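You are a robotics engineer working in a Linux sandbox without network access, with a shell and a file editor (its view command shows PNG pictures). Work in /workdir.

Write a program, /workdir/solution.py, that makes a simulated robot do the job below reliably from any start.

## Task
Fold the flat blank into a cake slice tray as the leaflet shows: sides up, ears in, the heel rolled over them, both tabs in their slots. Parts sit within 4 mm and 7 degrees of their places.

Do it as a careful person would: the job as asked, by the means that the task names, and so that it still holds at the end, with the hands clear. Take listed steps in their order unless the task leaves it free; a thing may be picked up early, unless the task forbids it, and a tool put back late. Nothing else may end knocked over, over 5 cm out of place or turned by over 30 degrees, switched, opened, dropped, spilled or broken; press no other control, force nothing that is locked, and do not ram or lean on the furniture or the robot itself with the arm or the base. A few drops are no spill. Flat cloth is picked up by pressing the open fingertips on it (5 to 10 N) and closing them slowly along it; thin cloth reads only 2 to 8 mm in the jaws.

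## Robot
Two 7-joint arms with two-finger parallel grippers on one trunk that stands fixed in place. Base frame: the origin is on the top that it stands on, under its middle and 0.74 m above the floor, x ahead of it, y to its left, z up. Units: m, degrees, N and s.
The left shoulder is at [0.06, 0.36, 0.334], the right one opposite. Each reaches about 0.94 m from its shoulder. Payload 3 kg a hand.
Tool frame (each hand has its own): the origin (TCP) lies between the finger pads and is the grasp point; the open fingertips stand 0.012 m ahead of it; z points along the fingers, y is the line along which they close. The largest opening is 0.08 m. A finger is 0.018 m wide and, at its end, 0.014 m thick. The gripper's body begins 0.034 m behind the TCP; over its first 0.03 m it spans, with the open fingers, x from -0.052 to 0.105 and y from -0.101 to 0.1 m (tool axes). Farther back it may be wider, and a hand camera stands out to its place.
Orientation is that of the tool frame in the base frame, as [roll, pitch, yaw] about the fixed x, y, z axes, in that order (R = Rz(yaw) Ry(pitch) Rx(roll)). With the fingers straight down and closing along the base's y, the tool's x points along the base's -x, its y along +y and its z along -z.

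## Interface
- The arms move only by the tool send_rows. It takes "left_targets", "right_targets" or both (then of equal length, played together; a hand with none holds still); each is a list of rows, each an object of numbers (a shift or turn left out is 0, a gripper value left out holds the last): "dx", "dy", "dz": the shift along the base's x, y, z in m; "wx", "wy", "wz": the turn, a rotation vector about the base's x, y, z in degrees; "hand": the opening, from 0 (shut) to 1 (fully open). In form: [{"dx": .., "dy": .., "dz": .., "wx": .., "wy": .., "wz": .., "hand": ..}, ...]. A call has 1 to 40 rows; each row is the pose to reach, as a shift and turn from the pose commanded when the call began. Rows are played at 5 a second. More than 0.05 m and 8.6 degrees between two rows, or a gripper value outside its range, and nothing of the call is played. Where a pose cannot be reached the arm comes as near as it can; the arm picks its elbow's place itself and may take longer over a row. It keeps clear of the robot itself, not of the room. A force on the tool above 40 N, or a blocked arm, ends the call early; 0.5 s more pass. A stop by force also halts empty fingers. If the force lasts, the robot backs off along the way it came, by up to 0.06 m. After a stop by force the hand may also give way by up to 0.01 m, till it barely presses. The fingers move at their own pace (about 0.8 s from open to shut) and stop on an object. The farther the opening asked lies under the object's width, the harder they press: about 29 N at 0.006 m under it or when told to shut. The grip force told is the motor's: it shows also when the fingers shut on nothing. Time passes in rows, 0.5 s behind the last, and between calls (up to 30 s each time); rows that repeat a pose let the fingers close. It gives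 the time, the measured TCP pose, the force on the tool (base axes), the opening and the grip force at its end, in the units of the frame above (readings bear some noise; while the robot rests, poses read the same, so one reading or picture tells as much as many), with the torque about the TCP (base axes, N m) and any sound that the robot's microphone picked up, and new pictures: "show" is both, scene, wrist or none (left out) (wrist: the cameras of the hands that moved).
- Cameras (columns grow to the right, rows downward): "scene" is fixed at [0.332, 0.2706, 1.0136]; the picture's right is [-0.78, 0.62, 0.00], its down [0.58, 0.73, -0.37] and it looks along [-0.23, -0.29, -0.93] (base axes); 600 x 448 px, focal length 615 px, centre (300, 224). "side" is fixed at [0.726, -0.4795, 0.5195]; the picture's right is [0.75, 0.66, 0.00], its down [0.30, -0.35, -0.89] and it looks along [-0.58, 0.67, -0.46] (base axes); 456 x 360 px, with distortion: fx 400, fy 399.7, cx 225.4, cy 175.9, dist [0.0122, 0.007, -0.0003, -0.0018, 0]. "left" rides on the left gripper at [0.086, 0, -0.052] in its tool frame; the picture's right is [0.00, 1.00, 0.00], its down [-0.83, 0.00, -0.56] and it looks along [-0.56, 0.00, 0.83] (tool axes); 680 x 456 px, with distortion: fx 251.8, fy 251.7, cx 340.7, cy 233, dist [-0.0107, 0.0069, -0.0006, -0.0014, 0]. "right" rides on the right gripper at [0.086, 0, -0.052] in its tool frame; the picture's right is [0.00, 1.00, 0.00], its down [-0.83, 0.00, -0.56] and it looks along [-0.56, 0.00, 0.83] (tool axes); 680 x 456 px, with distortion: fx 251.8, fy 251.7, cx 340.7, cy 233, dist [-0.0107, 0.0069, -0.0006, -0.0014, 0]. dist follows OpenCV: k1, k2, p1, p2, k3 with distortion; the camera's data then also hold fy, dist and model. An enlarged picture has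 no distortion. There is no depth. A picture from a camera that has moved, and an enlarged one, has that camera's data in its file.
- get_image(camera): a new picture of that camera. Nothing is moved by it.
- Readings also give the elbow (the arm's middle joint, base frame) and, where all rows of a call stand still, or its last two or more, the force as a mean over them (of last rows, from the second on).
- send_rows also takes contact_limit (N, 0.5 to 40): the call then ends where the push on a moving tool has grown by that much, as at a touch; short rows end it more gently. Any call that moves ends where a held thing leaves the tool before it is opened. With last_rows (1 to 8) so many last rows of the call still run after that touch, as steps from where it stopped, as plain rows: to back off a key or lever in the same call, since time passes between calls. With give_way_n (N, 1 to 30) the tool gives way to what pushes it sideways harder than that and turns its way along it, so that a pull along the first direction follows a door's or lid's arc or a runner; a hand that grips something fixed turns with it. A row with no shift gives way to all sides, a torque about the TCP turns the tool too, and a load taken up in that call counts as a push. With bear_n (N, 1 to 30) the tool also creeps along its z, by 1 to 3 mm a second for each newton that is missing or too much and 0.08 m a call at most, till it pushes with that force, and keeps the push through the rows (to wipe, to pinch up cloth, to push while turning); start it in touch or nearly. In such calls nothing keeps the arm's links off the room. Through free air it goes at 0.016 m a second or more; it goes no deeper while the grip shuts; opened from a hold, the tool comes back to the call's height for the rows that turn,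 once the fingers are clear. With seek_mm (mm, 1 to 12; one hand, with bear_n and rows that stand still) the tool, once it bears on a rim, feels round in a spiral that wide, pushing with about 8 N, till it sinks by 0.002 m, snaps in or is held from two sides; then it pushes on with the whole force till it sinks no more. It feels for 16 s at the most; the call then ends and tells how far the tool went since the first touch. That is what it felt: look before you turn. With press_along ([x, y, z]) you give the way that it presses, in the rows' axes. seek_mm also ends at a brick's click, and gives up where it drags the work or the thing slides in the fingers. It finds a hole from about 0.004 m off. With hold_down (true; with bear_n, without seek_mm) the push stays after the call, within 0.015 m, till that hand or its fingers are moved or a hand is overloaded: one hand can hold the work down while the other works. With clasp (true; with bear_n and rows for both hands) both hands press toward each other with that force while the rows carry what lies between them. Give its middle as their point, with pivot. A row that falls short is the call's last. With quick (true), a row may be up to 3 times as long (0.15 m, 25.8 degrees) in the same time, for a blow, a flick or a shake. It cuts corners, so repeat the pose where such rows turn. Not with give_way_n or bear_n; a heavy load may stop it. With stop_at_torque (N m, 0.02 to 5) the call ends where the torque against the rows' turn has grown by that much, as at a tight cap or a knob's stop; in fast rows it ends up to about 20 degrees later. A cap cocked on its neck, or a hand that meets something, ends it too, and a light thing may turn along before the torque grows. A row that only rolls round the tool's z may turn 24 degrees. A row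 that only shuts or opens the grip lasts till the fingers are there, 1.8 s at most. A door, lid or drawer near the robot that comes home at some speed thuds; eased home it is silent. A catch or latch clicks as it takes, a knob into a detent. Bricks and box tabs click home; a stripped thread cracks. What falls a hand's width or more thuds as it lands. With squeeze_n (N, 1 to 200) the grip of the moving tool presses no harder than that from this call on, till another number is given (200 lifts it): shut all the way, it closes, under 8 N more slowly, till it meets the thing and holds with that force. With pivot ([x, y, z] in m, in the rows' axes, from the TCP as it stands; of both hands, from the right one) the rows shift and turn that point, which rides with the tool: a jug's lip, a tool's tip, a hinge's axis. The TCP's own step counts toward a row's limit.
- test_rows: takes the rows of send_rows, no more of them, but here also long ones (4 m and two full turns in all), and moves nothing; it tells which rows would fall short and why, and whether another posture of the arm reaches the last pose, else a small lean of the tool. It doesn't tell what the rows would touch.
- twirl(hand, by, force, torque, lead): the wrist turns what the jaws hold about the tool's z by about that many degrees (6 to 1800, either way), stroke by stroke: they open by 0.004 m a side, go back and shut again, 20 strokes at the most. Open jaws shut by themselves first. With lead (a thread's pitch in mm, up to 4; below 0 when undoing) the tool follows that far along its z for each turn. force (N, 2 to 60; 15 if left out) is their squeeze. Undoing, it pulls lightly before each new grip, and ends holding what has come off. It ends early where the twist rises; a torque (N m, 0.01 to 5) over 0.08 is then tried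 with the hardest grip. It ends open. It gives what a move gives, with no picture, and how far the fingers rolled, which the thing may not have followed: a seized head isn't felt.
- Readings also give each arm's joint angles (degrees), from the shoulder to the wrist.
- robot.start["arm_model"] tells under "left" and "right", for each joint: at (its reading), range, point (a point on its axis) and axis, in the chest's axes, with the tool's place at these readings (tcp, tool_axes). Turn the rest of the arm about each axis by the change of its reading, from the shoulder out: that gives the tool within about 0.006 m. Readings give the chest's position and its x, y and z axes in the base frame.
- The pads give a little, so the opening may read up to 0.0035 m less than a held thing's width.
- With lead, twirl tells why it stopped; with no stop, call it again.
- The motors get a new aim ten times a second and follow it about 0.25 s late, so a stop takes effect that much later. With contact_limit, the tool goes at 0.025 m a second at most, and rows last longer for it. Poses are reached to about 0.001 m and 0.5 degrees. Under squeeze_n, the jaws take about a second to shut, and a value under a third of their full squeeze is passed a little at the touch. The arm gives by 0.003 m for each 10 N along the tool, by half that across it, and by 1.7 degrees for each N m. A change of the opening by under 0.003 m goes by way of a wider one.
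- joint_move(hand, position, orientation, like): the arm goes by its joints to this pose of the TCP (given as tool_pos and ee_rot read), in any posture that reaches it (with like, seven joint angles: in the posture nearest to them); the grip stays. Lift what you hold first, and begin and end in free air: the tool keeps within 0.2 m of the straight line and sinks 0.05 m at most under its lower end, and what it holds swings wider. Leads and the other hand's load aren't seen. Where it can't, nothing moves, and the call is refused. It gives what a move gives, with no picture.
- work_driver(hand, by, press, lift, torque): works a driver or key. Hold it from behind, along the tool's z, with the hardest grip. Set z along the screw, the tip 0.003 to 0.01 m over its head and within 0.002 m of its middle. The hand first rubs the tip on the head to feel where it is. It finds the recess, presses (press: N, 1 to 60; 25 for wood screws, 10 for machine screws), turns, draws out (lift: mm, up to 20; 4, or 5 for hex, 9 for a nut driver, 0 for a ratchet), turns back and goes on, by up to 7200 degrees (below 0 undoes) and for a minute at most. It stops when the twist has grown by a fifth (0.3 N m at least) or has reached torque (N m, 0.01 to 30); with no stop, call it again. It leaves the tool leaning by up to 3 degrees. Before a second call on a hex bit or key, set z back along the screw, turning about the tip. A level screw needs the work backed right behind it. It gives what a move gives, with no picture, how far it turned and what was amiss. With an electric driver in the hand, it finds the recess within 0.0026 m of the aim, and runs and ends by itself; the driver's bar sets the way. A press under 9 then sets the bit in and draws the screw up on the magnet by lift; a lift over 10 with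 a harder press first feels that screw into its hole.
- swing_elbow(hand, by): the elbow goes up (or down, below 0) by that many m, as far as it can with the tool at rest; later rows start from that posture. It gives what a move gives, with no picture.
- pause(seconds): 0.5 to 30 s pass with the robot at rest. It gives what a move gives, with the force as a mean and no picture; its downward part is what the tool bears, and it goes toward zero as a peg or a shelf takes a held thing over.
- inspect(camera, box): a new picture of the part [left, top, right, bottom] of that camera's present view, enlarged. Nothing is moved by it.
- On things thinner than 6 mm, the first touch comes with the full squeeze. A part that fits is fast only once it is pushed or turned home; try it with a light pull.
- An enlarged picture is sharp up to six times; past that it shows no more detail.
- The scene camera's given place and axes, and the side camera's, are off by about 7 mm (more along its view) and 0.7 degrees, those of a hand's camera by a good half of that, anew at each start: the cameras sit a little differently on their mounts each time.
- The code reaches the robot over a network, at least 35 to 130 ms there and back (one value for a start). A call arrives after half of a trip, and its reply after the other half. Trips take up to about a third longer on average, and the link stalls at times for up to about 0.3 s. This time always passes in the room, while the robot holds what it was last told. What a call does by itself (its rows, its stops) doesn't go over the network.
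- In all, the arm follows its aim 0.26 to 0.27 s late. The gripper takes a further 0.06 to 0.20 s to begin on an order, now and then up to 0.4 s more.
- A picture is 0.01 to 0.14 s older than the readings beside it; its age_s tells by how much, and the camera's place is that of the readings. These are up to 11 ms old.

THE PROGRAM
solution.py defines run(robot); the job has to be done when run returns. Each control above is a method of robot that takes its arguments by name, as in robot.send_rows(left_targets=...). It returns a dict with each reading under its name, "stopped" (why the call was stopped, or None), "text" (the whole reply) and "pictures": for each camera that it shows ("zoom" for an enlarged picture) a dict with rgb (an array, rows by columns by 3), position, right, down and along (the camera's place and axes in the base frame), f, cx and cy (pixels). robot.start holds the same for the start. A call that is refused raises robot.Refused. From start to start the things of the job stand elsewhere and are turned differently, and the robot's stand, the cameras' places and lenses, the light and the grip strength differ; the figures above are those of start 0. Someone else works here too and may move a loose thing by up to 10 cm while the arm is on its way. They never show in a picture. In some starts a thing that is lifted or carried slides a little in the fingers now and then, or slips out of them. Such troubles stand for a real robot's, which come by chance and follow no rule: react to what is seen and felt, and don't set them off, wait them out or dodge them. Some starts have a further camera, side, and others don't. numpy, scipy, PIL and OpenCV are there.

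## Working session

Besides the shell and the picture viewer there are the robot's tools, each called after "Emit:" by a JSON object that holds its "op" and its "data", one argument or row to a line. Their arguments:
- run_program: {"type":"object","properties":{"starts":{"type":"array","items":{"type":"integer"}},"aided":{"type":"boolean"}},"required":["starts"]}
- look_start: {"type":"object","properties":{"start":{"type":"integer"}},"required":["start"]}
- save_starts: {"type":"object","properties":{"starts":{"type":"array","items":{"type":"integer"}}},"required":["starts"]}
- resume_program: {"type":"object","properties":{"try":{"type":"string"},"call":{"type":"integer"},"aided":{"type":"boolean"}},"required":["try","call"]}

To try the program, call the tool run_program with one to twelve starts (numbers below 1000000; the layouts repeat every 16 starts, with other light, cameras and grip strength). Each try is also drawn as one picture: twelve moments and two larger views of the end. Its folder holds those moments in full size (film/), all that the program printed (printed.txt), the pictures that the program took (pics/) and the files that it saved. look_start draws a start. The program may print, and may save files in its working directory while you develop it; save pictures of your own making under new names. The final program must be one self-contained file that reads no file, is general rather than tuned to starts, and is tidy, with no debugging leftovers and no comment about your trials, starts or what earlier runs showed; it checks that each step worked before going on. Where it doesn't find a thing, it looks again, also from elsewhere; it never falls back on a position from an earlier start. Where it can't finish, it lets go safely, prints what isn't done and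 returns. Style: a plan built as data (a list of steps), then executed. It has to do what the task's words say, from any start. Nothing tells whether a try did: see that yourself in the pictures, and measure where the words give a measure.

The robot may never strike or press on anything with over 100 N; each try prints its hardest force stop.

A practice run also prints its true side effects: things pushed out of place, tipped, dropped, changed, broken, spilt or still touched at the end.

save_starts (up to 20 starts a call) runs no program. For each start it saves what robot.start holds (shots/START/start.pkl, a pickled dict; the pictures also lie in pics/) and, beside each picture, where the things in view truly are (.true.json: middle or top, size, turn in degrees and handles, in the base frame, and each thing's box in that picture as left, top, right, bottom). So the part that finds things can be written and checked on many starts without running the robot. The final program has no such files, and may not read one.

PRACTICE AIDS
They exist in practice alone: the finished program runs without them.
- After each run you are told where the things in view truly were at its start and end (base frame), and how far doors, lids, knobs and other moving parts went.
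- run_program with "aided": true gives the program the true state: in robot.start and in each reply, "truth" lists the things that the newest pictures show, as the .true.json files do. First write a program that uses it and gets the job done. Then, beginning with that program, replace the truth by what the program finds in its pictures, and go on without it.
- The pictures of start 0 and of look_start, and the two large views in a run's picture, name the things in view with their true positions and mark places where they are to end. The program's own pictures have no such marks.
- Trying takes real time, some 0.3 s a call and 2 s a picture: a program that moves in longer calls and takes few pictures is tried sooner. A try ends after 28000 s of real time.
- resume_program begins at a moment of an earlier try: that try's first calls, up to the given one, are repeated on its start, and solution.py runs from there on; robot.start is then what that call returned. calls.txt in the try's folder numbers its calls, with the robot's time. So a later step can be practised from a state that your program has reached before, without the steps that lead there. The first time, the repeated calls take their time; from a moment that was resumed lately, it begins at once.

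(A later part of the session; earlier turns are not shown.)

```bash
cd /workdir; cat src/a_*.py src/b_*.py
```

```text
"""Folds the flat blank into a cake slice tray.

One hand holds the card down while the other lifts and creases each side. Then the tip hand pinches both
sides upright, and the heel hand turns the ears in, rolls the heel over them and presses the tabs home.
The blank's frame: origin in the middle of the heel crease, u toward the tip, v to the left, z up.
"""
import copy
import itertools
import re
from contextlib import suppress

import cv2
import numpy as np
from scipy.sparse import coo_matrix
from scipy.sparse.csgraph import dijkstra
from scipy.spatial.transform import Rotation

HANDS = ('left', 'right')
OTHER = {'left': 'right', 'right': 'left'}
X, Y, Z = np.eye(3)


class Trouble(Exception):
    """A step did not come out as it should; balked is the hand and the posture, if the robot would not go there."""

    def __init__(self, text, balked=None):
        super().__init__(text)
        self.balked = balked


class Stopped(Trouble):
    """A move was stopped on its way."""


class NoWay(Trouble):
    """A move could not be begun."""


# ---------------------------------------------------------------- poses

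def unit(v):
    return np.asarray(v, float) / np.linalg.norm(v)


def rot(axis, degrees):
    return Rotation.from_rotvec(unit(axis) * np.radians(degrees)).as_matrix()


def pose(p, R=np.eye(3)):
    T = np.eye(4)
    T[:3, :3], T[:3, 3] = R, p
    return T


def flat(x, y, yaw):
    """One pose on the table, or many."""
    T = np.zeros(np.shape(x) + (4, 4)) + np.eye(4)
    c, s = np.cos(np.radians(yaw)), np.sin(np.radians(yaw))
    T[..., 0, 0], T[..., 0, 1], T[..., 1, 0], T[..., 1, 1], T[..., 0, 3], T[..., 1, 3] = c, -s, s, c, x, y
    return T


def grid(*ranges):
    return np.stack(np.meshgrid(*ranges, indexing='ij'), axis=-1).reshape(-1, len(ranges))


def yaw_of(T):
    return np.degrees(np.arctan2(T[..., 1, 0], T[..., 0, 0]))


def about(point, axis, degrees):
    R = rot(axis, degrees)
    return pose(point - R @ point, R)


def shifted(T, d):
    return pose(d) @ T


def moved(T, points):
    """Points (n, 3) carried by one pose or by each of many."""
    return points @ np.swapaxes(T[..., :3, :3], -1, -2) + T[..., None, :3, 3]


def turn_between(A, B):
    return Rotation.from_matrix(B[:3, :3] @ A[:3, :3].T).as_rotvec()


def distance(A, B):
    return np.linalg.norm(A[:3, 3] - B[:3, 3]), np.degrees(np.linalg.norm(turn_between(A, B)))


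def dense(poses, step=.03, turn=8):
    """The straight way through the poses, in steps of at most that length and turn."""
    way = [poses[0]]
    for A, B in zip(poses, poses[1:]):
        d, a = distance(A, B)
        n = max(1, int(np.ceil(max(d / step, a / turn) - 1e-9)))
        way += [pose(A[:3, 3] + (B - A)[:3, 3] * i / n, Rotation.from_rotvec(turn_between(A, B) * i / n).as_matrix() @ A[:3, :3])
                for i in range(1, n + 1)]
    return way


# ---------------------------------------------------------------- the arms and the room

def chain(*capsules):
    """Spheres (x, y, z, r) along capsules (one end, other end, r)."""
    spheres = []
    for a, b, r in capsules:
        n = int(np.ceil(np.linalg.norm(np.subtract(b, a)) / r)) + 1
        spheres += [[*p, r] for p in np.linspace(a, b, n)]
    return np.array(spheres)


def placed(T, spheres):
    P = moved(T, spheres[:, :3])
    return np.concatenate([P, np.broadcast_to(spheres[:, 3:], P.shape[:-1] + (1,))], axis=-1)


def apart(A, B):
    """Least distance between two sets of spheres, for each leading index."""
    a, b = A[..., :3], B[..., :3]
    square = (a * a).sum(-1)[..., :, None] + (b * b).sum(-1)[..., None, :] - 2 * a @ np.swapaxes(b, -1, -2)
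    return (np.sqrt(np.maximum(square, 0)) - A[..., :, None, 3] - B[..., None, :, 3]).min(axis=(-1, -2))


def off_capsules(spheres, capsules):
    least = np.inf
    for a, b, r in capsules:
        d, e = spheres[..., :3] - a, np.subtract(b, a)
        d = d - np.clip(d @ e / (e @ e), 0, 1)[..., None] * e
        least = np.minimum(least, (np.sqrt((d * d).sum(-1)) - spheres[..., 3]).min(-1) - r)
    return least


HAND = chain(((0, 0, -.15), (0, 0, -.135), .045), ((0, -.07, -.128), (0, .07, -.128), .025),
             ((0, -.082, -.056), (0, .082, -.056), .023), ((0, -.08, -.09), (0, .08, -.09), .025),
             ((-.036, 0, -.06), (-.036, 0, -.072), .02), ((.045, 0, -.088), (.06, 0, -.082), .015),
             ((.089, 0, -.069), (.089, 0, -.069), .02), ((0, -.045, -.005), (0, .045, -.005), .016))
POLE = (((0, 0, .01), (0, 0, .04), .05), ((-.07, 0, .1), (.05, 0, .1), .03), ((-.08, 0, .09), (-.08, 0, .1), .036),
        ((0, 0, .1), (-.18, 0, .85), .022), ((-.12, 0, .88), (-.08, 0, .88), .06))


class Arm:
    """Kinematics and outline of one arm; q is an array (..., 7) of joint angles in radians."""

    def __init__(self, model, chest, hand):
        self.at = np.radians(model['at'])
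        self.lo, self.hi = np.radians(np.array(model['range']).T)
        self.points = np.array(model['point']) + chest
        self.axes = np.array([unit(a) for a in model['axis']])
        self.skew = np.cross(np.eye(3), self.axes[:, None])
        self.tool = pose(np.array(model['tcp']) + chest, Rotation.from_matrix(np.array(model['tool_axes']).T).as_matrix())
        s, (x, y, _) = -1 if hand == 'left' else 1, self.points[0]
        upright = {1: chain(((0, -.065, 0), (0, .065, 0), .06), ((0, 0, .06), (0, 0, .22), .06)),
                   2: chain(((.04, .015 * s, .27), (.0825, .03 * s, .316), .06)),
                   3: chain(((.0825, -.06, .316), (.0825, .06, .316), .055), ((.055, -.02 * s, .35), (0, 0, .42), .056)),
                   4: chain(((0, .01 * s, .48), (0, .01 * s, .48), .056), ((0, .04 * s, .52), (0, .08 * s, .59), .038),
                            ((0, .085 * s, .62), (0, .08 * s, .7), .046)),
                   5: chain(((0, .04 * s, .7), (0, 0, .7), .05), ((-.044, 0, .7), (-.044, 0, .7), .048),
                            ((-.088, 0, .675), (-.088, 0, .76), .046))}
        zero = self.links(np.zeros(7))
        self.parts = {k: placed(np.linalg.inv(zero[k]) @ pose(self.points[0]), S) for k, S in upright.items()}
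        self.parts[6] = placed(self.tool, HAND)
        self.upper, self.wrist = (sum(len(self.parts[k]) for k in range(1, last)) for last in (3, 5))
        self.stand = (((x - .08, y, -.04), (x - .02, y, -.04), .094), ((x - .04, y, .06), (x, y, .06), .075),
                      ((x, y, .08), (x, y, .3), .068))
        self.foot = (((x, y, 0), (x, y, .1), .118),)                # the robot lets no hand come nearer than this
        self.shoulder = (((x, y - .065, .334), (x, y + .065, .334), .072),)
        self.balked = np.zeros((0, 7))              # postures that the robot would not take or go on from
        self.inward = unit([.5, s, 0])
        self.library = self.gather()
        self.parked = self.solve(np.radians([[0, -30, 0, 130, 0, 70, 0]]), pose([.4, y, .47], rot(Y, 180)), 30)[0][0]

    def links(self, q):
        d = (q - self.at)[..., None, None]
        R = np.eye(3) + np.sin(d) * self.skew + (1 - np.cos(d)) * (self.skew @ self.skew)
        E = np.zeros(q.shape + (4, 4))
        E[..., :3, :3], E[..., 3, 3] = R, 1
        E[..., :3, 3] = self.points - (R @ self.points[..., None])[..., 0]
        for i in range(1, 7):
            E[..., i, :, :] = E[..., i - 1, :, :] @ E[..., i, :, :]
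        return E

    def place(self, q):
        return self.links(q)[..., 6, :, :] @ self.tool

    def spheres(self, q):
        E = self.links(q)
        return np.concatenate([placed(E[..., k, :, :], S) for k, S in self.parts.items()], axis=-2)

    def margin(self, q):
        return np.degrees(np.minimum(q - self.lo, self.hi - q).min(axis=-1))

    def solve(self, q, T, rounds=6):
        """The least joint motion from each q (n, 7) to its pose T, as the rows move the arm, and whether it gets there."""
        q, T = q.copy(), np.broadcast_to(T, (len(q), 4, 4))
        busy = np.arange(len(q))
        for i in range(rounds + 1):
            if not len(busy):
                break
            E = self.links(q[busy])
            C = E[:, 6] @ self.tool
            turn = Rotation.from_matrix(T[busy, :3, :3] @ C[:, :3, :3].transpose(0, 2, 1)).as_rotvec()
            e = np.c_[T[busy, :3, 3] - C[:, :3, 3], turn]
            off = np.linalg.norm(e, axis=1) > 5e-4
            busy, E, C, e = busy[off], E[off], C[off], e[off]
            if i < rounds:
                a = (E[..., :3, :3] @ self.axes[..., None])[..., 0]
                p = (E[..., :3, :3] @ self.points[..., None])[..., 0] + E[..., :3, 3]
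                J = np.concatenate([np.cross(a, C[:, None, :3, 3] - p), a], axis=2)
                d = (J @ np.linalg.solve(J.transpose(0, 2, 1) @ J + 1e-5 * np.eye(6), e[..., None]))[..., 0]
                d *= np.minimum(1, .4 / (np.abs(d).max(axis=1, keepdims=True) + 1e-9))
                q[busy] = np.clip(q[busy] + d, self.lo, self.hi)
        return q, ~np.isin(np.arange(len(q)), busy)

    def gather(self):
        """Clearly different postures with the fingers down near the table, for each distance from the shoulder."""
        library, random = {}, np.random.default_rng(0)
        for d in (.17, .2, .23, .26, .29, .33, .4, .48, .58):
            T = pose(self.points[0] * [1, 1, 0] + self.inward * d + .03 * Z, rot(X, 180))
            seeds = self.lo + (self.hi - self.lo) * random.uniform(.05, .95, (700, 7))
            q, there = self.solve(np.r_[seeds, seeds], np.repeat([T, T @ flat(0, 0, 180)], len(seeds), axis=0), 30)
            q, found = q[there & (q[:, 1] > 0)], []
            ease = np.minimum(q - self.lo, self.hi - q)[:, 1:6].min(axis=1)
            for p in q[np.argsort(-ease)][:np.sum(ease > .05)]:
                if all(np.abs(p - other)[1:6].max() > .3 for other in found):
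                    found.append(p)
            library[d] = np.array(found).reshape(-1, 7)
        return library

    def postures(self, T):
        """Postures that reach the poses T (n, 4, 4): for each the index of its pose, and the postures."""
        def bearing(T):
            d = T[..., :3, 3] - self.points[0]
            return np.arctan2(d[..., 1], d[..., 0])

        radii = np.array(list(self.library))
        nearest = np.abs(np.linalg.norm((T[:, :3, 3] - self.points[0])[:, :2], axis=1)[:, None] - radii).argmin(axis=1)
        owner = np.concatenate([[i] * len(self.library[radii[k]]) for i, k in enumerate(nearest)]).astype(int)
        q = np.vstack([self.library[radii[k]] for k in nearest])
        q[:, 0] += (bearing(T[owner]) - bearing(self.place(q))) * self.axes[0, 2]
        q[:, 6] -= np.radians(yaw_of(T[owner]) - yaw_of(self.place(q))) * np.sign(self.axes[6] @ self.tool[:3, 2])
        q[:, [0, 6]] = (q[:, [0, 6]] + np.pi) % (2 * np.pi) - np.pi
        within = self.margin(q) > -5
        q, there = self.solve(q[within], T[owner[within]])
        return owner[within][there], q[there]


class Room:
    """What the arms and the card have to keep clear of."""

    LEAFLET = (.21, .193, .265, np.radians(30))     # half width, depth, height, lean
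    SIDE, REAR, FRONT = .5, -.2, .52                # walls may stand this near

    def __init__(self, arms):
        self.arms = arms
        self.leaflet = None                         # the middle of its front edge, x pointing behind it
        self.table = [-.04, .12]                    # the table reaches at least from and to these x

    def note_on_table(self, P):
        self.table = [min(self.table[0], P[:, 0].min()), max(self.table[1], P[:, 0].max())]

    def on_table(self, P):
        return np.minimum(P[..., 0] - self.table[0], self.table[1] - P[..., 0]).min(-1)

    def off_leaflet(self, S):
        half, depth, height, lean = self.LEAFLET
        if self.leaflet is None:
            return (S[..., 2] - S[..., 3]).min(-1) - height
        P = (S[..., :3] - self.leaflet[:3, 3]) @ self.leaflet[:3, :3]
        face = np.maximum(P @ [-np.cos(lean), 0, np.sin(lean)], np.maximum(P[..., 2] - height, P[..., 0] - depth))
        side = np.abs(P[..., 1]) - half
        return (np.where((face > 0) & (side > 0), np.hypot(face, side), np.maximum(face, side)) - S[..., 3]).min(-1) - .003

    def gaps(self, S, hand=None):
        """Distances from the spheres of that whole arm, of either hand (True) or of the card to the leaflet, the walls and the robot."""
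        x, y, _, r = np.moveaxis(S[..., 4 * (hand in HANDS):, :], -1, 0)
        walls = (np.min([x - self.REAR, max(self.FRONT, self.table[1]) - x, self.SIDE - np.abs(y)], axis=0) - r).min(-1)
        robot = off_capsules(S, POLE)
        for name, arm in self.arms.items():
            if name == hand:
                robot = np.min([robot, off_capsules(S[..., arm.upper:, :], arm.stand + arm.foot),
                                apart(S[..., :arm.upper, :], S[..., arm.wrist:, :])], axis=0)
            else:
                robot = np.minimum(robot, off_capsules(S, arm.stand + (arm.foot + arm.shoulder if hand else ())))
        return [self.off_leaflet(S), walls, robot]

    def clear(self, S, hand=None):
        return np.min(self.gaps(S, hand), axis=0)
```

```bash
cd /workdir; cat src/c_*.py src/d_*.py src/e_*.py
```

```text
# ---------------------------------------------------------------- the card

LENGTH, HALF, WALL, THICK = .175, .056, .06, .002
SLANT = np.degrees(np.arctan2(HALF, LENGTH))
FLAP = .124                                         # from the heel crease to the ends of the tabs
FOLDS = ('left side', 'right side', 'left ear', 'right ear', 'heel wall', 'wall top', 'inner wall')
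FOLDED = np.array([90, 90, 90 + SLANT, 90 + SLANT, 90, 90, 90])


def side_frame(k):
    """At the heel's left (k = 1) or right corner: x along the side's crease to the tip, k times y outward."""
    return flat(0, k * HALF, -k * SLANT)


def cut_panels():
    """The panels of the flat blank: outline, the panel it hangs on, and its crease (a point, an axis)."""
    def outline(points, T=np.eye(4), k=1):
        return moved(T, np.c_[points, np.full(len(points), THICK / 2)] * [1, k, 1])

    def mirrored(*points):
        return outline(list(points) + [(u, -v) for u, v in points[::-1]])

    side = [(.002, 0), (.1837, 0), (.1835, .062), (.002, .0612)]
    ear = [(.002, .0032), (.002, .0597), (-.0274, .0577), (-.0452, .0477), (-.0452, .0032)]
    corner = {k: moved(side_frame(k), np.array([[.002, k * .0012, 0]]))[0, :2] for k in (1, -1)}
    panels = [(outline([(0, HALF), (LENGTH, 0), (0, -HALF)]), None, None, None)]
    panels += [(outline(side, side_frame(k), k), 0, corner[k], k * side_frame(k)[:3, 0]) for k in (1, -1)]
    panels += [(outline(ear, side_frame(k), k), i, corner[k], side_frame(k)[:3, 1]) for i, k in ((1, 1), (2, -1))]
    panels += [(mirrored((0, .0572), (-.0605, .0572)), 0, [0, 0], Y),
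               (mirrored((-.0605, .053), (-.065, .053)), 5, [-WALL, 0], Y),
               (mirrored((-.065, .0527), (-FLAP, .0342)), 6, [-.065, 0], Y)]
    return panels


def rim(outline, spacing):
    """Points round a flat convex outline, and at each the direction that points out of it."""
    points, outward = [], []
    for a, b in zip(outline, np.roll(outline, -1, axis=0)):
        n = int(np.linalg.norm(b - a) / spacing)
        out = unit(np.cross(b - a, np.cross(b - a, outline.mean(axis=0) - a)))
        points += [a + (b - a) * (i + .5) / n for i in range(n)]
        outward += [out] * n
    return np.reshape(points, (-1, 3)), np.reshape(outward, (-1, 3))


PANELS = cut_panels()
FACES = np.outer([.5, -.5], THICK * Z)


class Card:
    """The card's place (x, y, yaw) and the angles of its folds."""

    def __init__(self, place, folds=(0,) * 7):
        self.state = np.r_[place, folds].astype(float)

    @property
    def frame(self):
        return flat(*self.state[:3])

    @property
    def folds(self):
        return self.state[3:]

    def put(self, T):
        self.state[:3] = T[0, 3], T[1, 3], yaw_of(T)

    def panels(self, T=None):
        """The pose of each panel."""
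        poses = [self.frame if T is None else T]
        for (_, parent, point, axis), angle in zip(PANELS[1:], self.folds):
            poses.append(poses[parent] @ about(np.r_[point, THICK / 2], axis, angle))
        return np.array(poses)

    def rims(self, spacing):
        """Points round the panels, but not on flat creases, and their outward directions, in the blank's frame."""
        parts = [(T, *rim(panel[0], spacing)) for T, panel in zip(self.panels(np.eye(4)), PANELS)]
        P, out = np.vstack([moved(T, P) for T, P, _ in parts]), np.vstack([N @ T[:3, :3].T for T, _, N in parts])
        between = P[None] - P[:, None]
        facing = (out @ out.T < -.9) & (np.abs((between * out[:, None]).sum(-1)) < .012)
        free = ~(facing & (np.linalg.norm(between, axis=-1) < spacing)).any(axis=1)
        return P[free], out[free]

    def dots(self):
        """The card's rims and corners as spheres without size, in the blank's frame."""
        P = np.vstack([self.rims(.03)[0]] + [moved(T, panel[0]) for T, panel in zip(self.panels(np.eye(4))[1:], PANELS[1:])])
        return np.c_[P, np.zeros(len(P))]


# ---------------------------------------------------------------- seeing

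class View:
    """A picture, with a map of where it shows the green top; mount is the error of its camera's given place."""

    def __init__(self, picture, mount):
        self.picture, self.mount = picture, mount
        self.camera = pose(picture['position'], np.array([picture[k] for k in ('right', 'down', 'along')]).T)
        self.rgb = np.asarray(picture['rgb'], np.float32)
        r, g, _ = cv2.split(cv2.GaussianBlur(self.rgb, (0, 0), 1))
        hue = (g - r) / (g + r + 20)
        top = np.median(hue[hue > .07]) if np.mean(hue > .07) > .02 else .2
        self.green = np.clip((hue - top) / .07 + 1.45, 0, 1).astype(np.float32)

    def adrift(self):
        """The same view with a mount of its own, which a fit may change."""
        view = copy.copy(self)
        view.mount = self.mount.copy()
        return view

    def project(self, P, mount=None):
        """Pixels of the points P; far outside the picture for points that it can't show."""
        mount, p = self.mount if mount is None else mount, self.picture
        C = self.camera @ pose(mount[:3], Rotation.from_rotvec(mount[3:], degrees=True).as_matrix())
        d = (P - C[:3, 3]) @ C[:3, :3]
        x, y = (d[..., i] / np.maximum(d[..., 2], 1e-4) for i in (0, 1))
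        k1, k2, p1, p2, k3 = p['dist'] if p.get('dist') is not None else np.zeros(5)
        r, a, b = np.minimum(x * x + y * y, 3.5), np.clip(x, -2, 2), np.clip(y, -2, 2)
        x, y = x * k + 2 * p1 * a * b + p2 * (r + 2 * a * a), y * k + p1 * (r + 2 * b * b) + 2 * p2 * a * b
        return np.stack([p['cx'] - .5 + p['f'] * x, p['cy'] - .5 + (p.get('fy') or p['f']) * y], axis=-1)

    def shows(self, px, border=0):
        return ((px > border) & (px < np.array(self.green.shape[::-1]) - 1 - border)).all(axis=-1)

    def green_at(self, P):
        """1 where the points P lie on green, 0 where on something else, NaN outside the picture."""
        px = self.project(P)
        shown = self.shows(px)
        i = np.where(shown[..., None], px + .5, 0).astype(int)
        return np.where(shown, self.green[i[..., 1], i[..., 0]], np.nan)

    def cover(self, card):
        """What the card covers of this picture, at four times its size."""
        mask = np.zeros(np.multiply(self.green.shape, 4), np.uint8)
        for T, (outline, *_) in zip(card.panels(), PANELS):
            corners = self.project(moved(T, np.vstack([np.r_[outline, rim(outline, .02)[0]] + f for f in FACES])))
            corners = corners[np.abs(corners).max(axis=1) < 6000]
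            if len(corners):
                cv2.fillConvexPoly(mask, cv2.convexHull(np.int32(corners * 4 + 2)), 1)
        return mask

    def silhouette(self, card):
        """Points of the card that lie on its outline in this picture: panel, place in the flat blank, outward normal."""
        mask, found = self.cover(card), []
        for i, (T, (outline, *_)) in enumerate(zip(card.panels(), PANELS)):
            P, out = rim(outline, .004)
            for f in FACES:
                px = self.project(moved(T, P + f))
                along = self.project(moved(T, P + f + 1e-4 * np.cross(out, Z))) - px
                normal = along[:, ::-1] * [1, -1] / (np.linalg.norm(along, axis=1, keepdims=True) + 1e-9)
                found += [np.c_[np.full(len(P), i), P + f, px, sign * normal] for sign in (1, -1)]
        found = np.vstack(found)
        found = found[self.shows(found[:, 4:6], 8)]
        for step, covered in ((.6, 0), (2.5, 0), (5, 0), (-1, 1)):
            i = np.int32((found[:, 4:6] + step * found[:, 6:]) * 4 + 2)
            found = found[mask[i[:, 1], i[:, 0]] == covered]
        return found[:, 0].astype(int), found[:, 1:4], found[:, 6:]

    def edges(self, px, normal, reach):
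        """From each pixel along its normal, the nearest step from something else out to green: how far, or NaN."""
        def sample(image, offsets):
            at = (px[:, None] + offsets[..., None] * normal[:, None]).astype(np.float32)
            return cv2.remap(image, at[..., 0], at[..., 1], cv2.INTER_LINEAR, borderMode=cv2.BORDER_REPLICATE)

        steps = np.arange(-reach - 2, reach + 2.1, .5)
        g = sample(self.green, steps)
        rising = (g[:, 4:-5] < .5) & (g[:, 5:-4] >= .5) & (g[:, :-9] < .3) & (g[:, 9:] > .7)
        rough = steps[4:-5][np.where(rising, np.abs(steps[4:-5]), np.inf).argmin(axis=1)] + .25
        colour = sample(self.rgb, rough[:, None] + np.arange(-2.5, 2.6, .5))
        change = colour[:, -1] - colour[:, 0]
        share = ((colour - colour[:, :1]) @ change[..., None])[..., 0] / ((change ** 2).sum(-1)[:, None] + 1e-6)
        fine = rough + 2.75 - .5 * np.clip(share, 0, 1).sum(axis=1)
        return np.where(rising.any(axis=1), np.where(np.abs(fine - rough) < 1.2, fine, rough), np.nan)


def search(views, rims, places, width):
    """Of the places (x, y, yaw), where a thing with these rims best shows against the green: place and score."""
    P, out = rims

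    def scores(places, width):
        c, s = np.cos(np.radians(places[:, 2:])), np.sin(np.radians(places[:, 2:]))
        sides = [np.stack(np.broadcast_arrays(places[:, :1] + c * Q[:, 0] - s * Q[:, 1],
                                              places[:, 1:2] + s * Q[:, 0] + c * Q[:, 1], Q[:, 2]), axis=-1)
                 for Q in (P - width * out, P + width * out)]
        inside, outside = (np.array([view.green_at(Q) for view in views]) for Q in sides)
        return np.nan_to_num(outside * (1 - inside)).max(axis=0).mean(axis=1) - np.nan_to_num(inside).max(axis=0).mean(axis=1)

    rough = np.concatenate([scores(part, width) for part in np.array_split(places, len(places) // 3000 + 1)])
    near = grid(np.linspace(-1, 1, 7) * width, np.linspace(-1, 1, 7) * width, np.linspace(-4, 4, 7))
    places = (places[np.argsort(-rough)[:30], None] + near).reshape(-1, 3)
    fine = (scores(places, width) + scores(places, width / 2) + scores(places, width / 4) / 2) / 2.5
    return places[fine.argmax()], fine.max()


def fit(views, card, doubt, mounts, play, reaches=(14, 7, 3, 2)):
    """Fits the card's state and the listed mounts to the outlines in the views; doubt and play: how far they may be off.

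    Gives the card, what doubt is left, and the outline that agrees: its length in m and the patches of picture that it crosses.
    """
    guess, scale = np.r_[(card.state, *mounts)], np.r_[doubt, np.tile(np.repeat(play, 3), len(mounts))]
    x = np.zeros(len(guess))

    def unpack(x):
        state = guess + x * scale
        return Card(state[:3], state[3:10]), {id(m): part for m, part in zip(mounts, state[10:].reshape(-1, 6))}

    def pixels(view, poses, fitted, panel, P):
        return view.project(moved(poses[panel], P[:, None])[:, 0], fitted.get(id(view.mount)))

    def misses(x):
        card, fitted = unpack(x)
        poses = card.panels()
        return np.concatenate([((pixels(view, poses, fitted, panel, P) - aim) * normal).sum(axis=1)
                               for view, panel, P, normal, aim in matches])

    for reach in reaches:
        card, matches = unpack(x)[0], []
        for view in views:
            panel, P, normal = view.silhouette(card)
            if len(P):
                px = pixels(view, card.panels(), {}, panel, P)
                off = view.edges(px, normal, reach)
                matches.append((view, *(a[~np.isnan(off)] for a in (panel, P, normal, px + off[:, None] * normal))))
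        if not matches:
            return card, np.array(doubt), 0, 0
        for _ in range(4):
            miss = misses(x)
            J = np.column_stack([(misses(x + step) - miss) / 1e-3 for step in 1e-3 * np.eye(len(x))])
            weight = .3 / (1 + (miss / (reach / 3)) ** 2)
            stiffness = J.T @ (weight[:, None] * J) + np.eye(len(x))
            x = x - np.linalg.solve(stiffness, J.T @ (weight * miss) + x)
        for mount in mounts:
            mount[:] = unpack(x)[1][id(mount)]
    patches = np.vstack([np.c_[np.full(len(match[4]), i), match[4] // 12] for i, match in enumerate(matches)])[np.abs(misses(x)) < 1.5]
    left = np.sqrt(np.diag(np.linalg.inv(stiffness))) * scale
    return unpack(x)[0], left[:10], .004 * len(patches), len(np.unique(patches, axis=0))


def stray(views, card):
    """The share of a band just inside the card's outline where the views show green instead."""
    green = []
    for view in views:
        depth = cv2.distanceTransform(view.cover(card)[2::4, 2::4].copy(), cv2.DIST_L2, 3)
        inset = max(3.5, .003 * view.picture['f'] / view.camera[2, 3])
        green += list(view.green[(depth > inset) & (depth < 2 * inset)] > .85)
    return np.mean(green) if green else 1


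def find_card(views, card, nearby=False):
    """Searches each view for the card, folded as it is believed to be, nearby or anywhere: the best place and its score."""
    P, out = card.rims(.03)
    middle = P.mean(axis=0) * [1, 1, 0]
    places = grid(np.arange(-.08, .45, .014), np.arange(-.35, .35, .014), np.arange(0, 360, 6))
    if nearby:
        near = np.linspace(-.06, .06, 13)
        places = grid(near, near, np.arange(-28, 29, 4)) + np.r_[moved(card.frame, middle[None])[0, :2], card.state[2]]
    place, score = max((search([view], (P - middle, out), places, .012) for view in views), key=lambda found: found[1])
    T = flat(*place) @ pose(-middle)
    return np.array([T[0, 3], T[1, 3], place[2]]), score


def find_leaflet(views):
    """The pose of the middle of the leaflet's front edge, x pointing behind it, and how well it shows."""
    half, _, _, lean = Room.LEAFLET
    up = np.array([np.sin(lean), 0, np.cos(lean)])
    P = np.array([y * Y for y in np.linspace(.02 - half, half - .02, 16)] +
                 [k * half * Y + h * up for k in (1, -1) for h in np.linspace(.02, .06, 8)])
    out = np.array([-X] * 16 + [Y] * 8 + [-Y] * 8)
    places = np.r_[grid(np.arange(.2, .6, .016), np.arange(-.35, .35, .016), np.arange(-32, 33, 4)),
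                   grid(np.arange(-.3, -.03, .016), np.arange(-.35, .35, .016), np.arange(148, 213, 4))]
    place, score = search(views, (P, out), places, .016)
    return flat(*place), score



# ---------------------------------------------------------------- where the hands go, in the blank's frame

TIP, FINGER, OPEN = .0122, .014, .08                # fingertips ahead of the TCP, a finger's thickness, widest gap
LOW, HOVER, HIGH = .035, .09, .14                   # heights of the fingertips: over the flat card, the walls, a raised flap


def fingers(u, v, z, facing, lean=0):
    """The hand with the middle of its fingertips at (u, v, z), its camera toward facing, leaning back from +u."""
    R = rot(Y, -lean) @ rot(Z, facing) @ rot(X, 180)
    return pose(np.array([u, v, z]) - TIP * R[:, 2], R)


def knuckle(facing, u, z, gap=0, lean=0, v=0):
    """The hand, closing along u, with the outer edge of its front fingertip at (u, v, z)."""
    return fingers(*([u, v, z] - rot(Y, -lean) @ X * (gap / 2 + FINGER)), facing, lean)


def raised(T, z=HOVER):
    return shifted(T, (z + TIP - T[2, 3]) * Z)


def side_crease(k):
    """On a side's crease near the tip, x pointing across it to the floor of the tray."""
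    return side_frame(k) @ flat(np.hypot(LENGTH, HALF) - .02, 0, -90 * k)


def hold_pose(k, facing, u, lean):
    """Open fingers on the floor and the heel wall, out of the way of side k and leaning away from it."""
    return pose([u, -k * .018, THICK + .009 * np.sin(np.radians(lean))], rot(X, k * lean)) @ fingers(0, 0, 0, facing, -.5)


def ear_sweep(k, facing, angles):
    """Poses in which the front finger of the open hand has turned the ear by these angles."""
    poses = []
    for t in np.radians(180 - SLANT + np.asarray(angles)):
        along, ahead = np.array([np.cos(t), np.sin(t)]), np.array([-np.sin(t), np.cos(t)])
        u, v = [0, HALF] + .03 * along - (np.abs(ahead) @ [.006, .008] + .002) * ahead
        poses.append(fingers(u - (OPEN + FINGER) / 2, k * v, .042, facing))
    return poses


def heel_pinch(facing, lean, u=.0015):
    """The fingers astride the rolled heel, leaning about their pads."""
    return about(np.array([u, 0, .046]), Y, -lean) @ fingers(u, 0, .0335, facing)


class Way:
    """Poses that a hand goes through, from a hover on; which way it faces; and what counts against choosing it.

    Where it takes hold of the card, swing is how far it may turn the card before it looks again.
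    """

    def __init__(self, poses, facing=0, flaw=0, swing=180):
        self.poses, self.facing, self.flaw, self.swing = poses, facing, flaw, swing


def drag_ways(u, facings, flaw, swing):
    """Open fingers that stand on their edges on the flap, where they have the best hold on the flat blank."""
    spots = [flat(u, 0, facing) @ fingers(.009 * np.sign(lean), 0, THICK + .0023, 0, lean) for facing in facings for lean in (10, -10)]
    return [Way([raised(T, .06), T], flaw=flaw, swing=swing) for T in spots]


TIP_GRIP = fingers(.165, 0, .0195, 0)
TIP_ENTRY = fingers(.2, 0, .0195, 0)
TIP_WAY = Way([raised(TIP_ENTRY), TIP_ENTRY, TIP_GRIP])
RESTING = .0153                                     # the fingertips are lower than this when the hand lies on the upright sides
ON_CREASE = drag_ways(-.011, (0, 180), 0, 90)
ON_FLAP = drag_ways(-.051, (0, 180), .25, 45) + drag_ways(-.059, (90, -90), .4, 35)
TAB = .012                                          # a finger here meets one of the tabs

# Ways of the heel hand's knuckle: u, z, gap, lean, v.
RAISE_HEEL = [(-.13, .007, 0, 0, TAB), (-.122, .008, 0, 0, TAB), (-.114, .02, 0, 0, TAB), (-.104, .034, 0, 0, TAB),
              (-.092, .044, 0, 0, TAB), (-.078, .048, 0, 0, .008), (-.066, .051, 0, 0, .004), (-.056, .0625, 0, 0, 0),
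              (-.042, .073, 0, 0, 0), (-.022, .081, .02, 4, 0), (0, .084, .05, 11, 0), (.022, .081, .07, 19, 0),
              (.034, .077, .07, 24, 0)]
ROLL_HEEL = [RAISE_HEEL[-1], (.038, .0747, .05, 24, 0), (.043, .069, .039, 21, 0), (.044, .058, .034, 15, 0),
             (.04, .046, .029, 10, 0), (.034, .036, .023, 5, 0), (.028, .031, .016, 0, 0)]


def side_ways(k):
    """The ways that the tip hand and the heel hand may take while side k is creased."""
    lifting = [side_crease(k) @ knuckle(90 * k, u, z) for u, z in ((-.065, HOVER), (-.065, 0), (.025, .04), (-.04, .08))]
    holds = [(hold_pose(k, facing, u, lean), facing, flaw) for facing in (90, -90)
             for u, lean, flaw in ((-.01, 0, 0), (-.025, 0, .002), (-.01, 14, .002))]
    return [Way(lifting)], [Way([raised(T, z), T], facing, flaw + .004 * (z == LOW)) for T, facing, flaw in holds for z in (HOVER, LOW)]


def ears_way(facing):
    left, right = (ear_sweep(k, facing, (-15, 50, 110, 166)) for k in (1, -1))
    return Way([fingers(-.06, 0, HOVER, facing), raised(left[0], .08), *left, *right[::-1], raised(right[0], .08)], facing)


def heel_way(facing):
    points = (-.13, .06), (-.13, 0), RAISE_HEEL[6], RAISE_HEEL[-1], ROLL_HEEL[3]
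    return Way([fingers(-.08, 0, HIGH, facing), *(knuckle(facing, *point) for point in points), heel_pinch(facing, -3)], facing)


SIDE_WAYS = {k: side_ways(k) for k in (1, -1)}
EARS_WAYS, HEEL_WAYS = (([TIP_WAY], [way(facing) for facing in (90, -90)]) for way in (ears_way, heel_way))
```

```bash
cd /workdir; cat src/f_*.py src/g_*.py
```

```text
# ---------------------------------------------------------------- planning

ENOUGH = .02        # ease: clearance in m, with 6 degrees to a joint's limit counting as 0.01; more than this gains nothing
ONE_MORE_MOVE = .008


def follow(room, hand, q, poses):
    """Joint angles (n, K, 7) from the postures q along the poses (n, K, 4, 4), and the least ease so far (0: failed)."""
    arm = room.arms[hand]
    track, ease = np.zeros(poses.shape[:2] + (7,)), np.zeros(poses.shape[:2])
    alive, least = np.arange(len(q)), np.full(len(q), ENOUGH)
    for k in range(poses.shape[1]):
        if not len(alive):
            break
        p, there = arm.solve(q, poses[alive, k])
        least = np.minimum(least, np.minimum(room.clear(arm.spheres(p), hand), (arm.margin(p) - 3) / 600))
        least = np.where((np.abs(p[:, None] - arm.balked).max(axis=2) < .25).any(axis=1), np.minimum(least, .001), least)
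        good = there & (np.abs(p - q).max(axis=1) < .6) & (least > 0)
        alive, q, least = alive[good], p[good], least[good]
        track[alive, k], ease[alive, k] = q, least
    return track, ease


def tracks(room, hand, frames, way):
    """All the ways in which the arm can follow a way given in each of the frames: frame's index, joint angles, ease."""
    poses = frames[:, None] @ np.array(dense(way, .05, 20))
    free = np.flatnonzero(room.clear(placed(poses, HAND), True).min(axis=1) > 0)
    owner, q = room.arms[hand].postures(poses[free, 0]) if len(free) else (free, np.zeros((0, 7)))
    track, ease = follow(room, hand, q, poses[free[owner]])
    done = ease[:, -1] > 0
    return free[owner][done], track[done], ease[done, -1]


def worth(ease):
    """What a margin is worth: little room counts the more against a choice."""
    return ease - 1.5 * np.maximum(.008 - ease, 0)


def choices(room, hand, frames, ways, now, holding=False):
    """For each frame in which the arm can go one of the ways, its best few choices: ease, cost, way, postures on it."""
    found = {}
    for way in ways:
        for i, track, ease in zip(*tracks(room, hand, frames, way.poses)):
            cost = way.flaw + 3e-4 * np.abs(track[0] - now).sum() + .006 * holding
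            found.setdefault(i, []).append((ease, cost, way, track[np.linspace(0, len(track) - 1, 8).round().astype(int)]))
    if holding:
        ease = follow(room, hand, now[None], room.arms[hand].place(now)[None, None])[1]
        found.setdefault(0, []).append((ease[0, 0], 0, ways[0], np.tile(now, (8, 1))))
    return {i: sorted(some, key=lambda choice: choice[1] - worth(choice[0]))[:8] for i, some in found.items()}


class Setup:
    """The place of the card, which hand works at its tip, the heel hand's way, and the postures that both begin in."""

    def __init__(self, ways, frame, tip, way, postures, ease, merit):
        self.ways, self.frame, self.way, self.postures, self.ease, self.merit = ways, frame, way, postures, ease, merit
        self.tip, self.heel, self.facing = tip, OTHER[tip], way.facing


def setups(room, ways, frames, limits, floors, now, gripping=None):
    """The best setup in each frame that has one of more merit than its floor; limits is the ease of the card itself."""
    best, floors, n = {}, floors.copy(), -len(HAND)
    for tip, toward in (('left', 1), ('right', -1)):
        heel, own = OTHER[tip], np.flatnonzero(frames[:, 1, 0] * toward > -.4)
        at_tip = choices(room, tip, frames[own], ways[0], now[tip], gripping == tip and len(own) == 1)
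        own, at_tip = own[list(at_tip)], list(at_tip.values())
        for j, at_heel in choices(room, heel, frames[own], ways[1], now[heel]).items():
            i = own[j]
            pairs = [(min(a[0], b[0], limits[i]), a[1] + b[1], b[2], a[3], b[3]) for a in at_tip[j] for b in at_heel]
            for ease, cost, way, tip_track, heel_track in sorted(pairs, key=lambda pair: pair[1] - worth(pair[0])):
                if worth(ease) - cost <= floors[i]:
                    break
                A, B = room.arms[tip].spheres(tip_track), room.arms[heel].spheres(heel_track)
                A, hand, B = A[:, :n].reshape(-1, 4), A[:, n:].reshape(-1, 4), (B.reshape(-1, 4), B[:, :n].reshape(-1, 4))
                ease = min(ease, min(apart(A, B[0]), apart(hand, B[1])) - .012)     # the ways themselves keep the hands apart
                if ease > 0 and worth(ease) - cost > floors[i]:
                    floors[i] = worth(ease) - cost
                    best[i] = Setup(ways, frames[i], tip, way, {tip: tip_track[0], heel: heel_track[0]}, ease, floors[i])
    return best


def best_setup(room, card, ways, following, frames, costs, now, gripping=None):
    """The setup of most merit, less its cost, where the card lies (the first frame) or in another; None if there is none.

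    A place that also serves the following ways saves moving the card once more.
    """
    limits = np.minimum(room.clear(placed(frames, card.dots())), room.on_table(moved(frames, PANELS[0][0]))) + .012
    limits[0] += .008                               # the card lies there already
    order = np.array([i for i in np.argsort(costs) if limits[i] > .004], int)
    best, value = None, -1
    for batch in np.array_split(order, len(order) // 150 + 1):
        if not len(batch) or value > ENOUGH - costs[batch[0]] - .004:
            break
        found = setups(room, ways, frames[batch], limits[batch], value + costs[batch], now, gripping)
        batch, found = batch[list(found)], list(found.values())
        if following and found:
            floors = np.array([setup.merit - ONE_MORE_MOVE for setup in found])
            later = setups(room, following, frames[batch], limits[batch], floors, found[floors.argmax()].postures)
            for j, setup in enumerate(found):
                setup.merit = min(setup.merit, later[j].merit) if j in later else floors[j]
        for i, setup in zip(batch, found):
            if setup.merit - costs[i] > value:
                best, value = setup, setup.merit - costs[i]
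    return best


class Roads:
    """The ways along which the card can slide over the table, on a grid of places of its middle."""

    RANGES = np.arange(-.08, .45, .02), np.arange(-.3, .31, .02), np.arange(0, 360, 10)
    MIDDLE = np.array([.03, 0, 0])
    SWING = np.radians(.15)                         # m of way that a degree of turn counts as

    def __init__(self, room, card, spots):
        self.frames = flat(*grid(*self.RANGES).T) @ pose(-self.MIDDLE)
        gap = np.zeros(len(self.frames))
        for part in np.array_split(np.arange(len(gap)), 10):
            T = self.frames[part]
            S = placed(T, card.dots())
            hand = np.max([room.clear(placed(T @ spot, HAND), True) for spot in spots], axis=0)
            gap[part] = np.min([room.clear(S) + .012, room.off_leaflet(S) * 3, hand, room.on_table(moved(T, PANELS[0][0])) + .01], axis=0)
        toll = 1 + (np.maximum(.022 - gap, 0) / .008) ** 2
        shape = [len(r) for r in self.RANGES]
        cell = grid(*map(np.arange, shape))
        edges = []
        for step in grid(*[(-1, 0, 1)] * 3)[14:]:
            a = np.flatnonzero(((cell + step >= 0) & (cell + step < shape))[:, :2].all(axis=1))
            b = np.ravel_multi_index((cell[a] + step).T, shape, mode='wrap')
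            edges.append((np.linalg.norm(step * [.02, .02, 10 * self.SWING]) * (toll[a] + toll[b]) / 2, a, b))
        length, a, b = map(np.concatenate, zip(*edges))
        self.graph = coo_matrix((length, (a, b)), shape=(len(gap),) * 2).tocsr()

    def way_length(self, A, B):
        turn = (yaw_of(A) - yaw_of(B) + 180) % 360 - 180
        return np.hypot(np.linalg.norm(moved(A - B, self.MIDDLE[None])[..., 0, :], axis=-1), turn * self.SWING)

    def costs(self, frame):
        """For each place, the cost of the way from frame, and the place before it on that way."""
        return dijkstra(self.graph, False, self.way_length(self.frames, frame).argmin(), True)

    def route(self, frame, goal):
        before, way = self.costs(goal)[1], [self.way_length(self.frames, frame).argmin()]
        while before[way[-1]] >= 0:
            way.append(before[way[-1]])
        return [frame, *self.frames[way[1:-1]], goal]


def joint_route(room, card, hand, start, goal, other, seed):
    """Postures from start to goal between which the arm can go straight, clear of the room, the card and the other arm."""
    arm, obstacles = room.arms[hand], (room.arms[OTHER[hand]].spheres(other), placed(card.frame, card.dots()))

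    def gaps(q):
        S = arm.spheres(q)
        return np.stack(room.gaps(S, hand) + [apart(S, O) for O in obstacles] + [(S[..., 2] - S[..., 3]).min(-1) - .05], axis=-1)

    def line(a, b):
        return np.linspace(a, b, int(np.abs(b - a).max() / .04) + 2)

    def free(q):
        """Where an end is tighter than is wanted, the way has to gain room as it leaves that end."""
        need = (at_ends + np.abs(q[:, None] - ends).max(axis=-1)[..., None] * wanted * 2).min(axis=1) - .001
        return (gaps(q) >= np.minimum(need, wanted)).all(axis=-1)

    def advance(tree, toward):
        """Grows the tree toward a posture as far as it is free; True if it gets there."""
        nearest = min(tree, key=lambda way: np.abs(way[-1] - toward).sum())
        q = line(nearest[-1], toward)
        blocked = np.flatnonzero(~free(q))
        if not len(blocked) or blocked[0] > 2:
            tree.append(nearest + [q[blocked[0] - 2 if len(blocked) else -1]])
        return not len(blocked)

    def shortened(way):
        for _ in range(40):
            (a, b), (s, t) = np.sort(random.choice(len(way) - 1, 2, replace=False)), random.uniform(size=2)
            p, q = way[a] + s * (way[a + 1] - way[a]), way[b] + t * (way[b + 1] - way[b])
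            if free(line(p, q)).all():
                way = way[:a + 1] + [p, q] + way[b + 1:]
        kept = [0]
        while kept[-1] < len(way) - 1:
            kept.append(next((j for j in range(len(way) - 1, kept[-1] + 1, -1) if free(line(way[kept[-1]], way[j])).all()), kept[-1] + 1))
        return [way[j] for j in kept]

    ends, random = np.array([start, goal]), np.random.default_rng(seed)
    at_ends = gaps(ends)
    if not seed and np.abs(goal - start).max() < .8 and (gaps(line(start, goal)) > np.minimum(at_ends.min(axis=0), .015) - .002).all():
        return [start, goal]
    low, high = np.maximum(ends.min(axis=0) - .7, arm.lo + .1), np.minimum(ends.max(axis=0) + .7, arm.hi - .1)
    for wanted in np.outer([1, .5, .25], [.03, .01, .015, .025, .02, .02]):
        if not seed and free(line(start, goal)).all():
            return [start, goal]
        trees, found = ([[start]], [[goal]]), []
        for i in range(800):
            grown, rest = trees if i % 2 else trees[::-1]
            advance(grown, random.uniform(low, high))
            if len(grown) > 1 and advance(rest, grown[-1][-1]):
                found.append(shortened(trees[0][-1] + trees[1][-1][-2::-1]))
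                trees = [[start]], [[goal]]
                if len(found) == 4:
                    break
        if found:
            return min(found, key=lambda way: np.abs(np.diff(way, axis=0)).sum())
    raise NoWay(f'the {hand} arm has no free way', (hand, goal))

# ---------------------------------------------------------------- the robot

STIFFNESS = 3300                                    # N for each m that an arm gives along its tool


class Rig:
    """The robot's controls, in terms of poses; every move is given from the pose that was last measured."""

    def __init__(self, robot):
        self.robot, self.now = robot, dict(robot.start)
        self.arms = {hand: Arm(self.now['arm_model'][hand], np.array(self.now['chest position']), hand) for hand in HANDS}
        self.mounts = {camera: np.zeros(6) for camera in self.now['pictures']}
        self.clicks = 0

    def call(self, control, **arguments):
        try:
            reply = getattr(self.robot, control)(**arguments)
        except self.robot.Refused as refusal:
            raise NoWay(f'{control} was refused: {refusal}') from None
        self.now.update(reply)
        self.clicks += ''.join(re.findall('heard:.*', reply['text'])).count('click')
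        return reply

    def pose(self, hand):
        return pose(self.now[hand + '_tool_pos'], Rotation.from_euler('xyz', self.now[hand + '_ee_rot'], degrees=True).as_matrix())

    def joints(self, hand):
        return np.radians(self.now[hand + '_joint angles'])

    def force(self, hand):
        return np.array(self.now[hand + '_ft_force'])

    def gap(self, hand):
        return self.now[hand + '_finger_gap']

    def view(self, camera):
        return View(self.call('get_image', camera=camera)['pictures'][camera], self.mounts[camera])

    def play(self, hand, poses, gaps=None, carrying=False, jolts=0, **options):
        """One row for each pose. The rows go on where the card has only come free of the fingers, and after so many jolts."""
        gaps, first, releases = np.broadcast_to(np.nan if gaps is None else gaps, len(poses)), 0, 0 if carrying else 3
        while first < len(poses):
            here, rows = self.pose(hand), []
            for T, gap in zip(poses[first:first + 40], gaps[first:]):
                values = [*(T - here)[:3, 3], *np.degrees(turn_between(here, T)), np.clip(gap / OPEN, 0, 1)]
                rows.append({name: float(x) for name, x in zip(('dx', 'dy', 'dz', 'wx', 'wy', 'wz', 'hand'), values) if not np.isnan(x)})
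            stopped = self.call('send_rows', **{hand + '_targets': rows}, **options)['stopped'] or ''
            releases, jolts = releases - ('left the tool' in stopped), jolts - (bool(stopped) and 'left the tool' not in stopped)
            if min(releases, jolts) < 0:
                raise Stopped(f'the {hand} hand {stopped}')
            row = re.search(r'row (\d+)', stopped)
            first += max(int(row[1]) - 2, 0) if row else 40

    def go(self, hand, *poses, gap=None, step=.025, turn=6, **options):
        """Straight through the poses."""
        self.play(hand, dense([self.pose(hand), *poses], step, turn)[1:], gap, **options)
        if max(np.divide(distance(self.pose(hand), poses[-1]), [.012, 6])) > 1:
            raise Trouble(f'the {hand} hand falls short of its way', (hand, self.joints(hand)))

    def trace(self, hand, frame, facing, points):
        """Leads the knuckle slowly through points (u, z, gap, lean, v) of a frame, from the first one on."""
        rows = np.vstack([np.linspace(a, b, int(np.max(np.abs(np.subtract(b, a)) / [.003, .003, .008, 3, .003])) + 2)[1:]
                          for a, b in zip(points, points[1:])])
        self.play(hand, [frame @ knuckle(facing, *row) for row in rows], rows[:, 2])

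    def nudge(self, hand, by, **options):
        self.go(hand, shifted(self.pose(hand), by), **options)

    def jaws(self, hand, gap, **options):
        self.play(hand, [self.pose(hand)] * 5, gap, **options)

    def press(self, hand, force, farthest=.02):
        """Pushes down, in small steps, till the hand bears that force."""
        lowest = self.pose(hand)[2, 3] - farthest
        for _ in range(20):
            missing = force - self.force(hand)[2]
            if missing < 1.5:
                return
            if self.pose(hand)[2, 3] < lowest:
                break
            self.nudge(hand, -Z * min(.003, missing / 4000), jolts=1)
        raise Trouble(f'the {hand} hand finds nothing to press on')

    def unload(self, hand):
        """Takes back what the arm has given while it pressed down, so that the hand stays where it is without a load."""
        if self.force(hand)[2] > 3:
            self.nudge(hand, Z * (self.force(hand)[2] / STIFFNESS + .0005))

    def skim(self, hand, T):
        """Lowers the fingertips to within a mm of the table, over the pose T, but not onto it: there they would judder."""
        self.go(hand, raised(T, .004))
        self.go(hand, raised(T, .001))
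        for _ in range(6):
            if self.force(hand)[2] > 1.8:
                self.nudge(hand, .0006 * Z)
            elif self.pose(hand)[2, 3] > TIP + .00105:
                self.nudge(hand, -.0005 * Z)

    def touch(self, hand, way, force, farthest):
        """Creeps that way till the hand pushes with about that force."""
        start, idle = self.pose(hand)[:3, 3], self.force(hand)
        for _ in range(5):
            self.play(hand, [self.pose(hand)] * 6, bear_n=force, press_along=way.tolist())
            if (self.pose(hand)[:3, 3] - start) @ way > farthest:
                break
            if (idle - self.force(hand)) @ way > force / 2:
                return
        raise Trouble(f'the {hand} hand does not meet the edge of the card')

    def toward(self, hand, goal):
        """Goes straight to a pose, or as far toward it as the arm's posture lets it."""
        arm, q, last = self.arms[hand], self.joints(hand)[None], self.pose(hand)
        for T in dense([last, goal], .01)[1:]:
            q, there = arm.solve(q, T)
            if not there[0] or arm.margin(q)[0] < min(3, arm.margin(self.joints(hand)) - .5):
                break
            last = T
        if distance(last, self.pose(hand))[0] > .003:
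            self.go(hand, last)

    def lift(self, hand, z=HOVER):
        self.unload(hand)
        if self.pose(hand)[2, 3] < z + TIP:
            self.toward(hand, raised(self.pose(hand), z))

    def hop(self, hand, q):
        T = self.arms[hand].place(q)
        reply = self.call('joint_move', hand=hand, position=T[:3, 3].tolist(), like=np.degrees(q).tolist(),
                          orientation=Rotation.from_matrix(T[:3, :3]).as_euler('xyz', degrees=True).tolist())
        if reply['stopped']:
            raise Trouble(f'the {hand} arm {reply["stopped"]}')
        if np.abs(self.joints(hand) - q).max() > .3:
            raise NoWay(f'the {hand} arm took another posture')

    def travel(self, room, card, hand, goal):
        """Takes the arm to a posture through free air, in hops that are short enough to be nearly straight."""
        self.lift(hand)
        for attempt in range(3):
            if np.abs(self.joints(hand) - goal).max() < .02:
                return
            way = joint_route(room, card, hand, self.joints(hand), goal, self.joints(OTHER[hand]), attempt)
            try:
                for a, b in zip(way, way[1:]):
                    hops = np.abs((b - a) * [1.3, 1.3, 1.3, 1.3, 1, 1, .6]).max() * (1 + attempt) / 1.1
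                    for q in np.linspace(a, b, int(hops) + 2)[1:]:
                        self.hop(hand, q)
                return
            except NoWay:
                continue
        raise NoWay(f'the {hand} arm does not get to its posture', (hand, goal))
```

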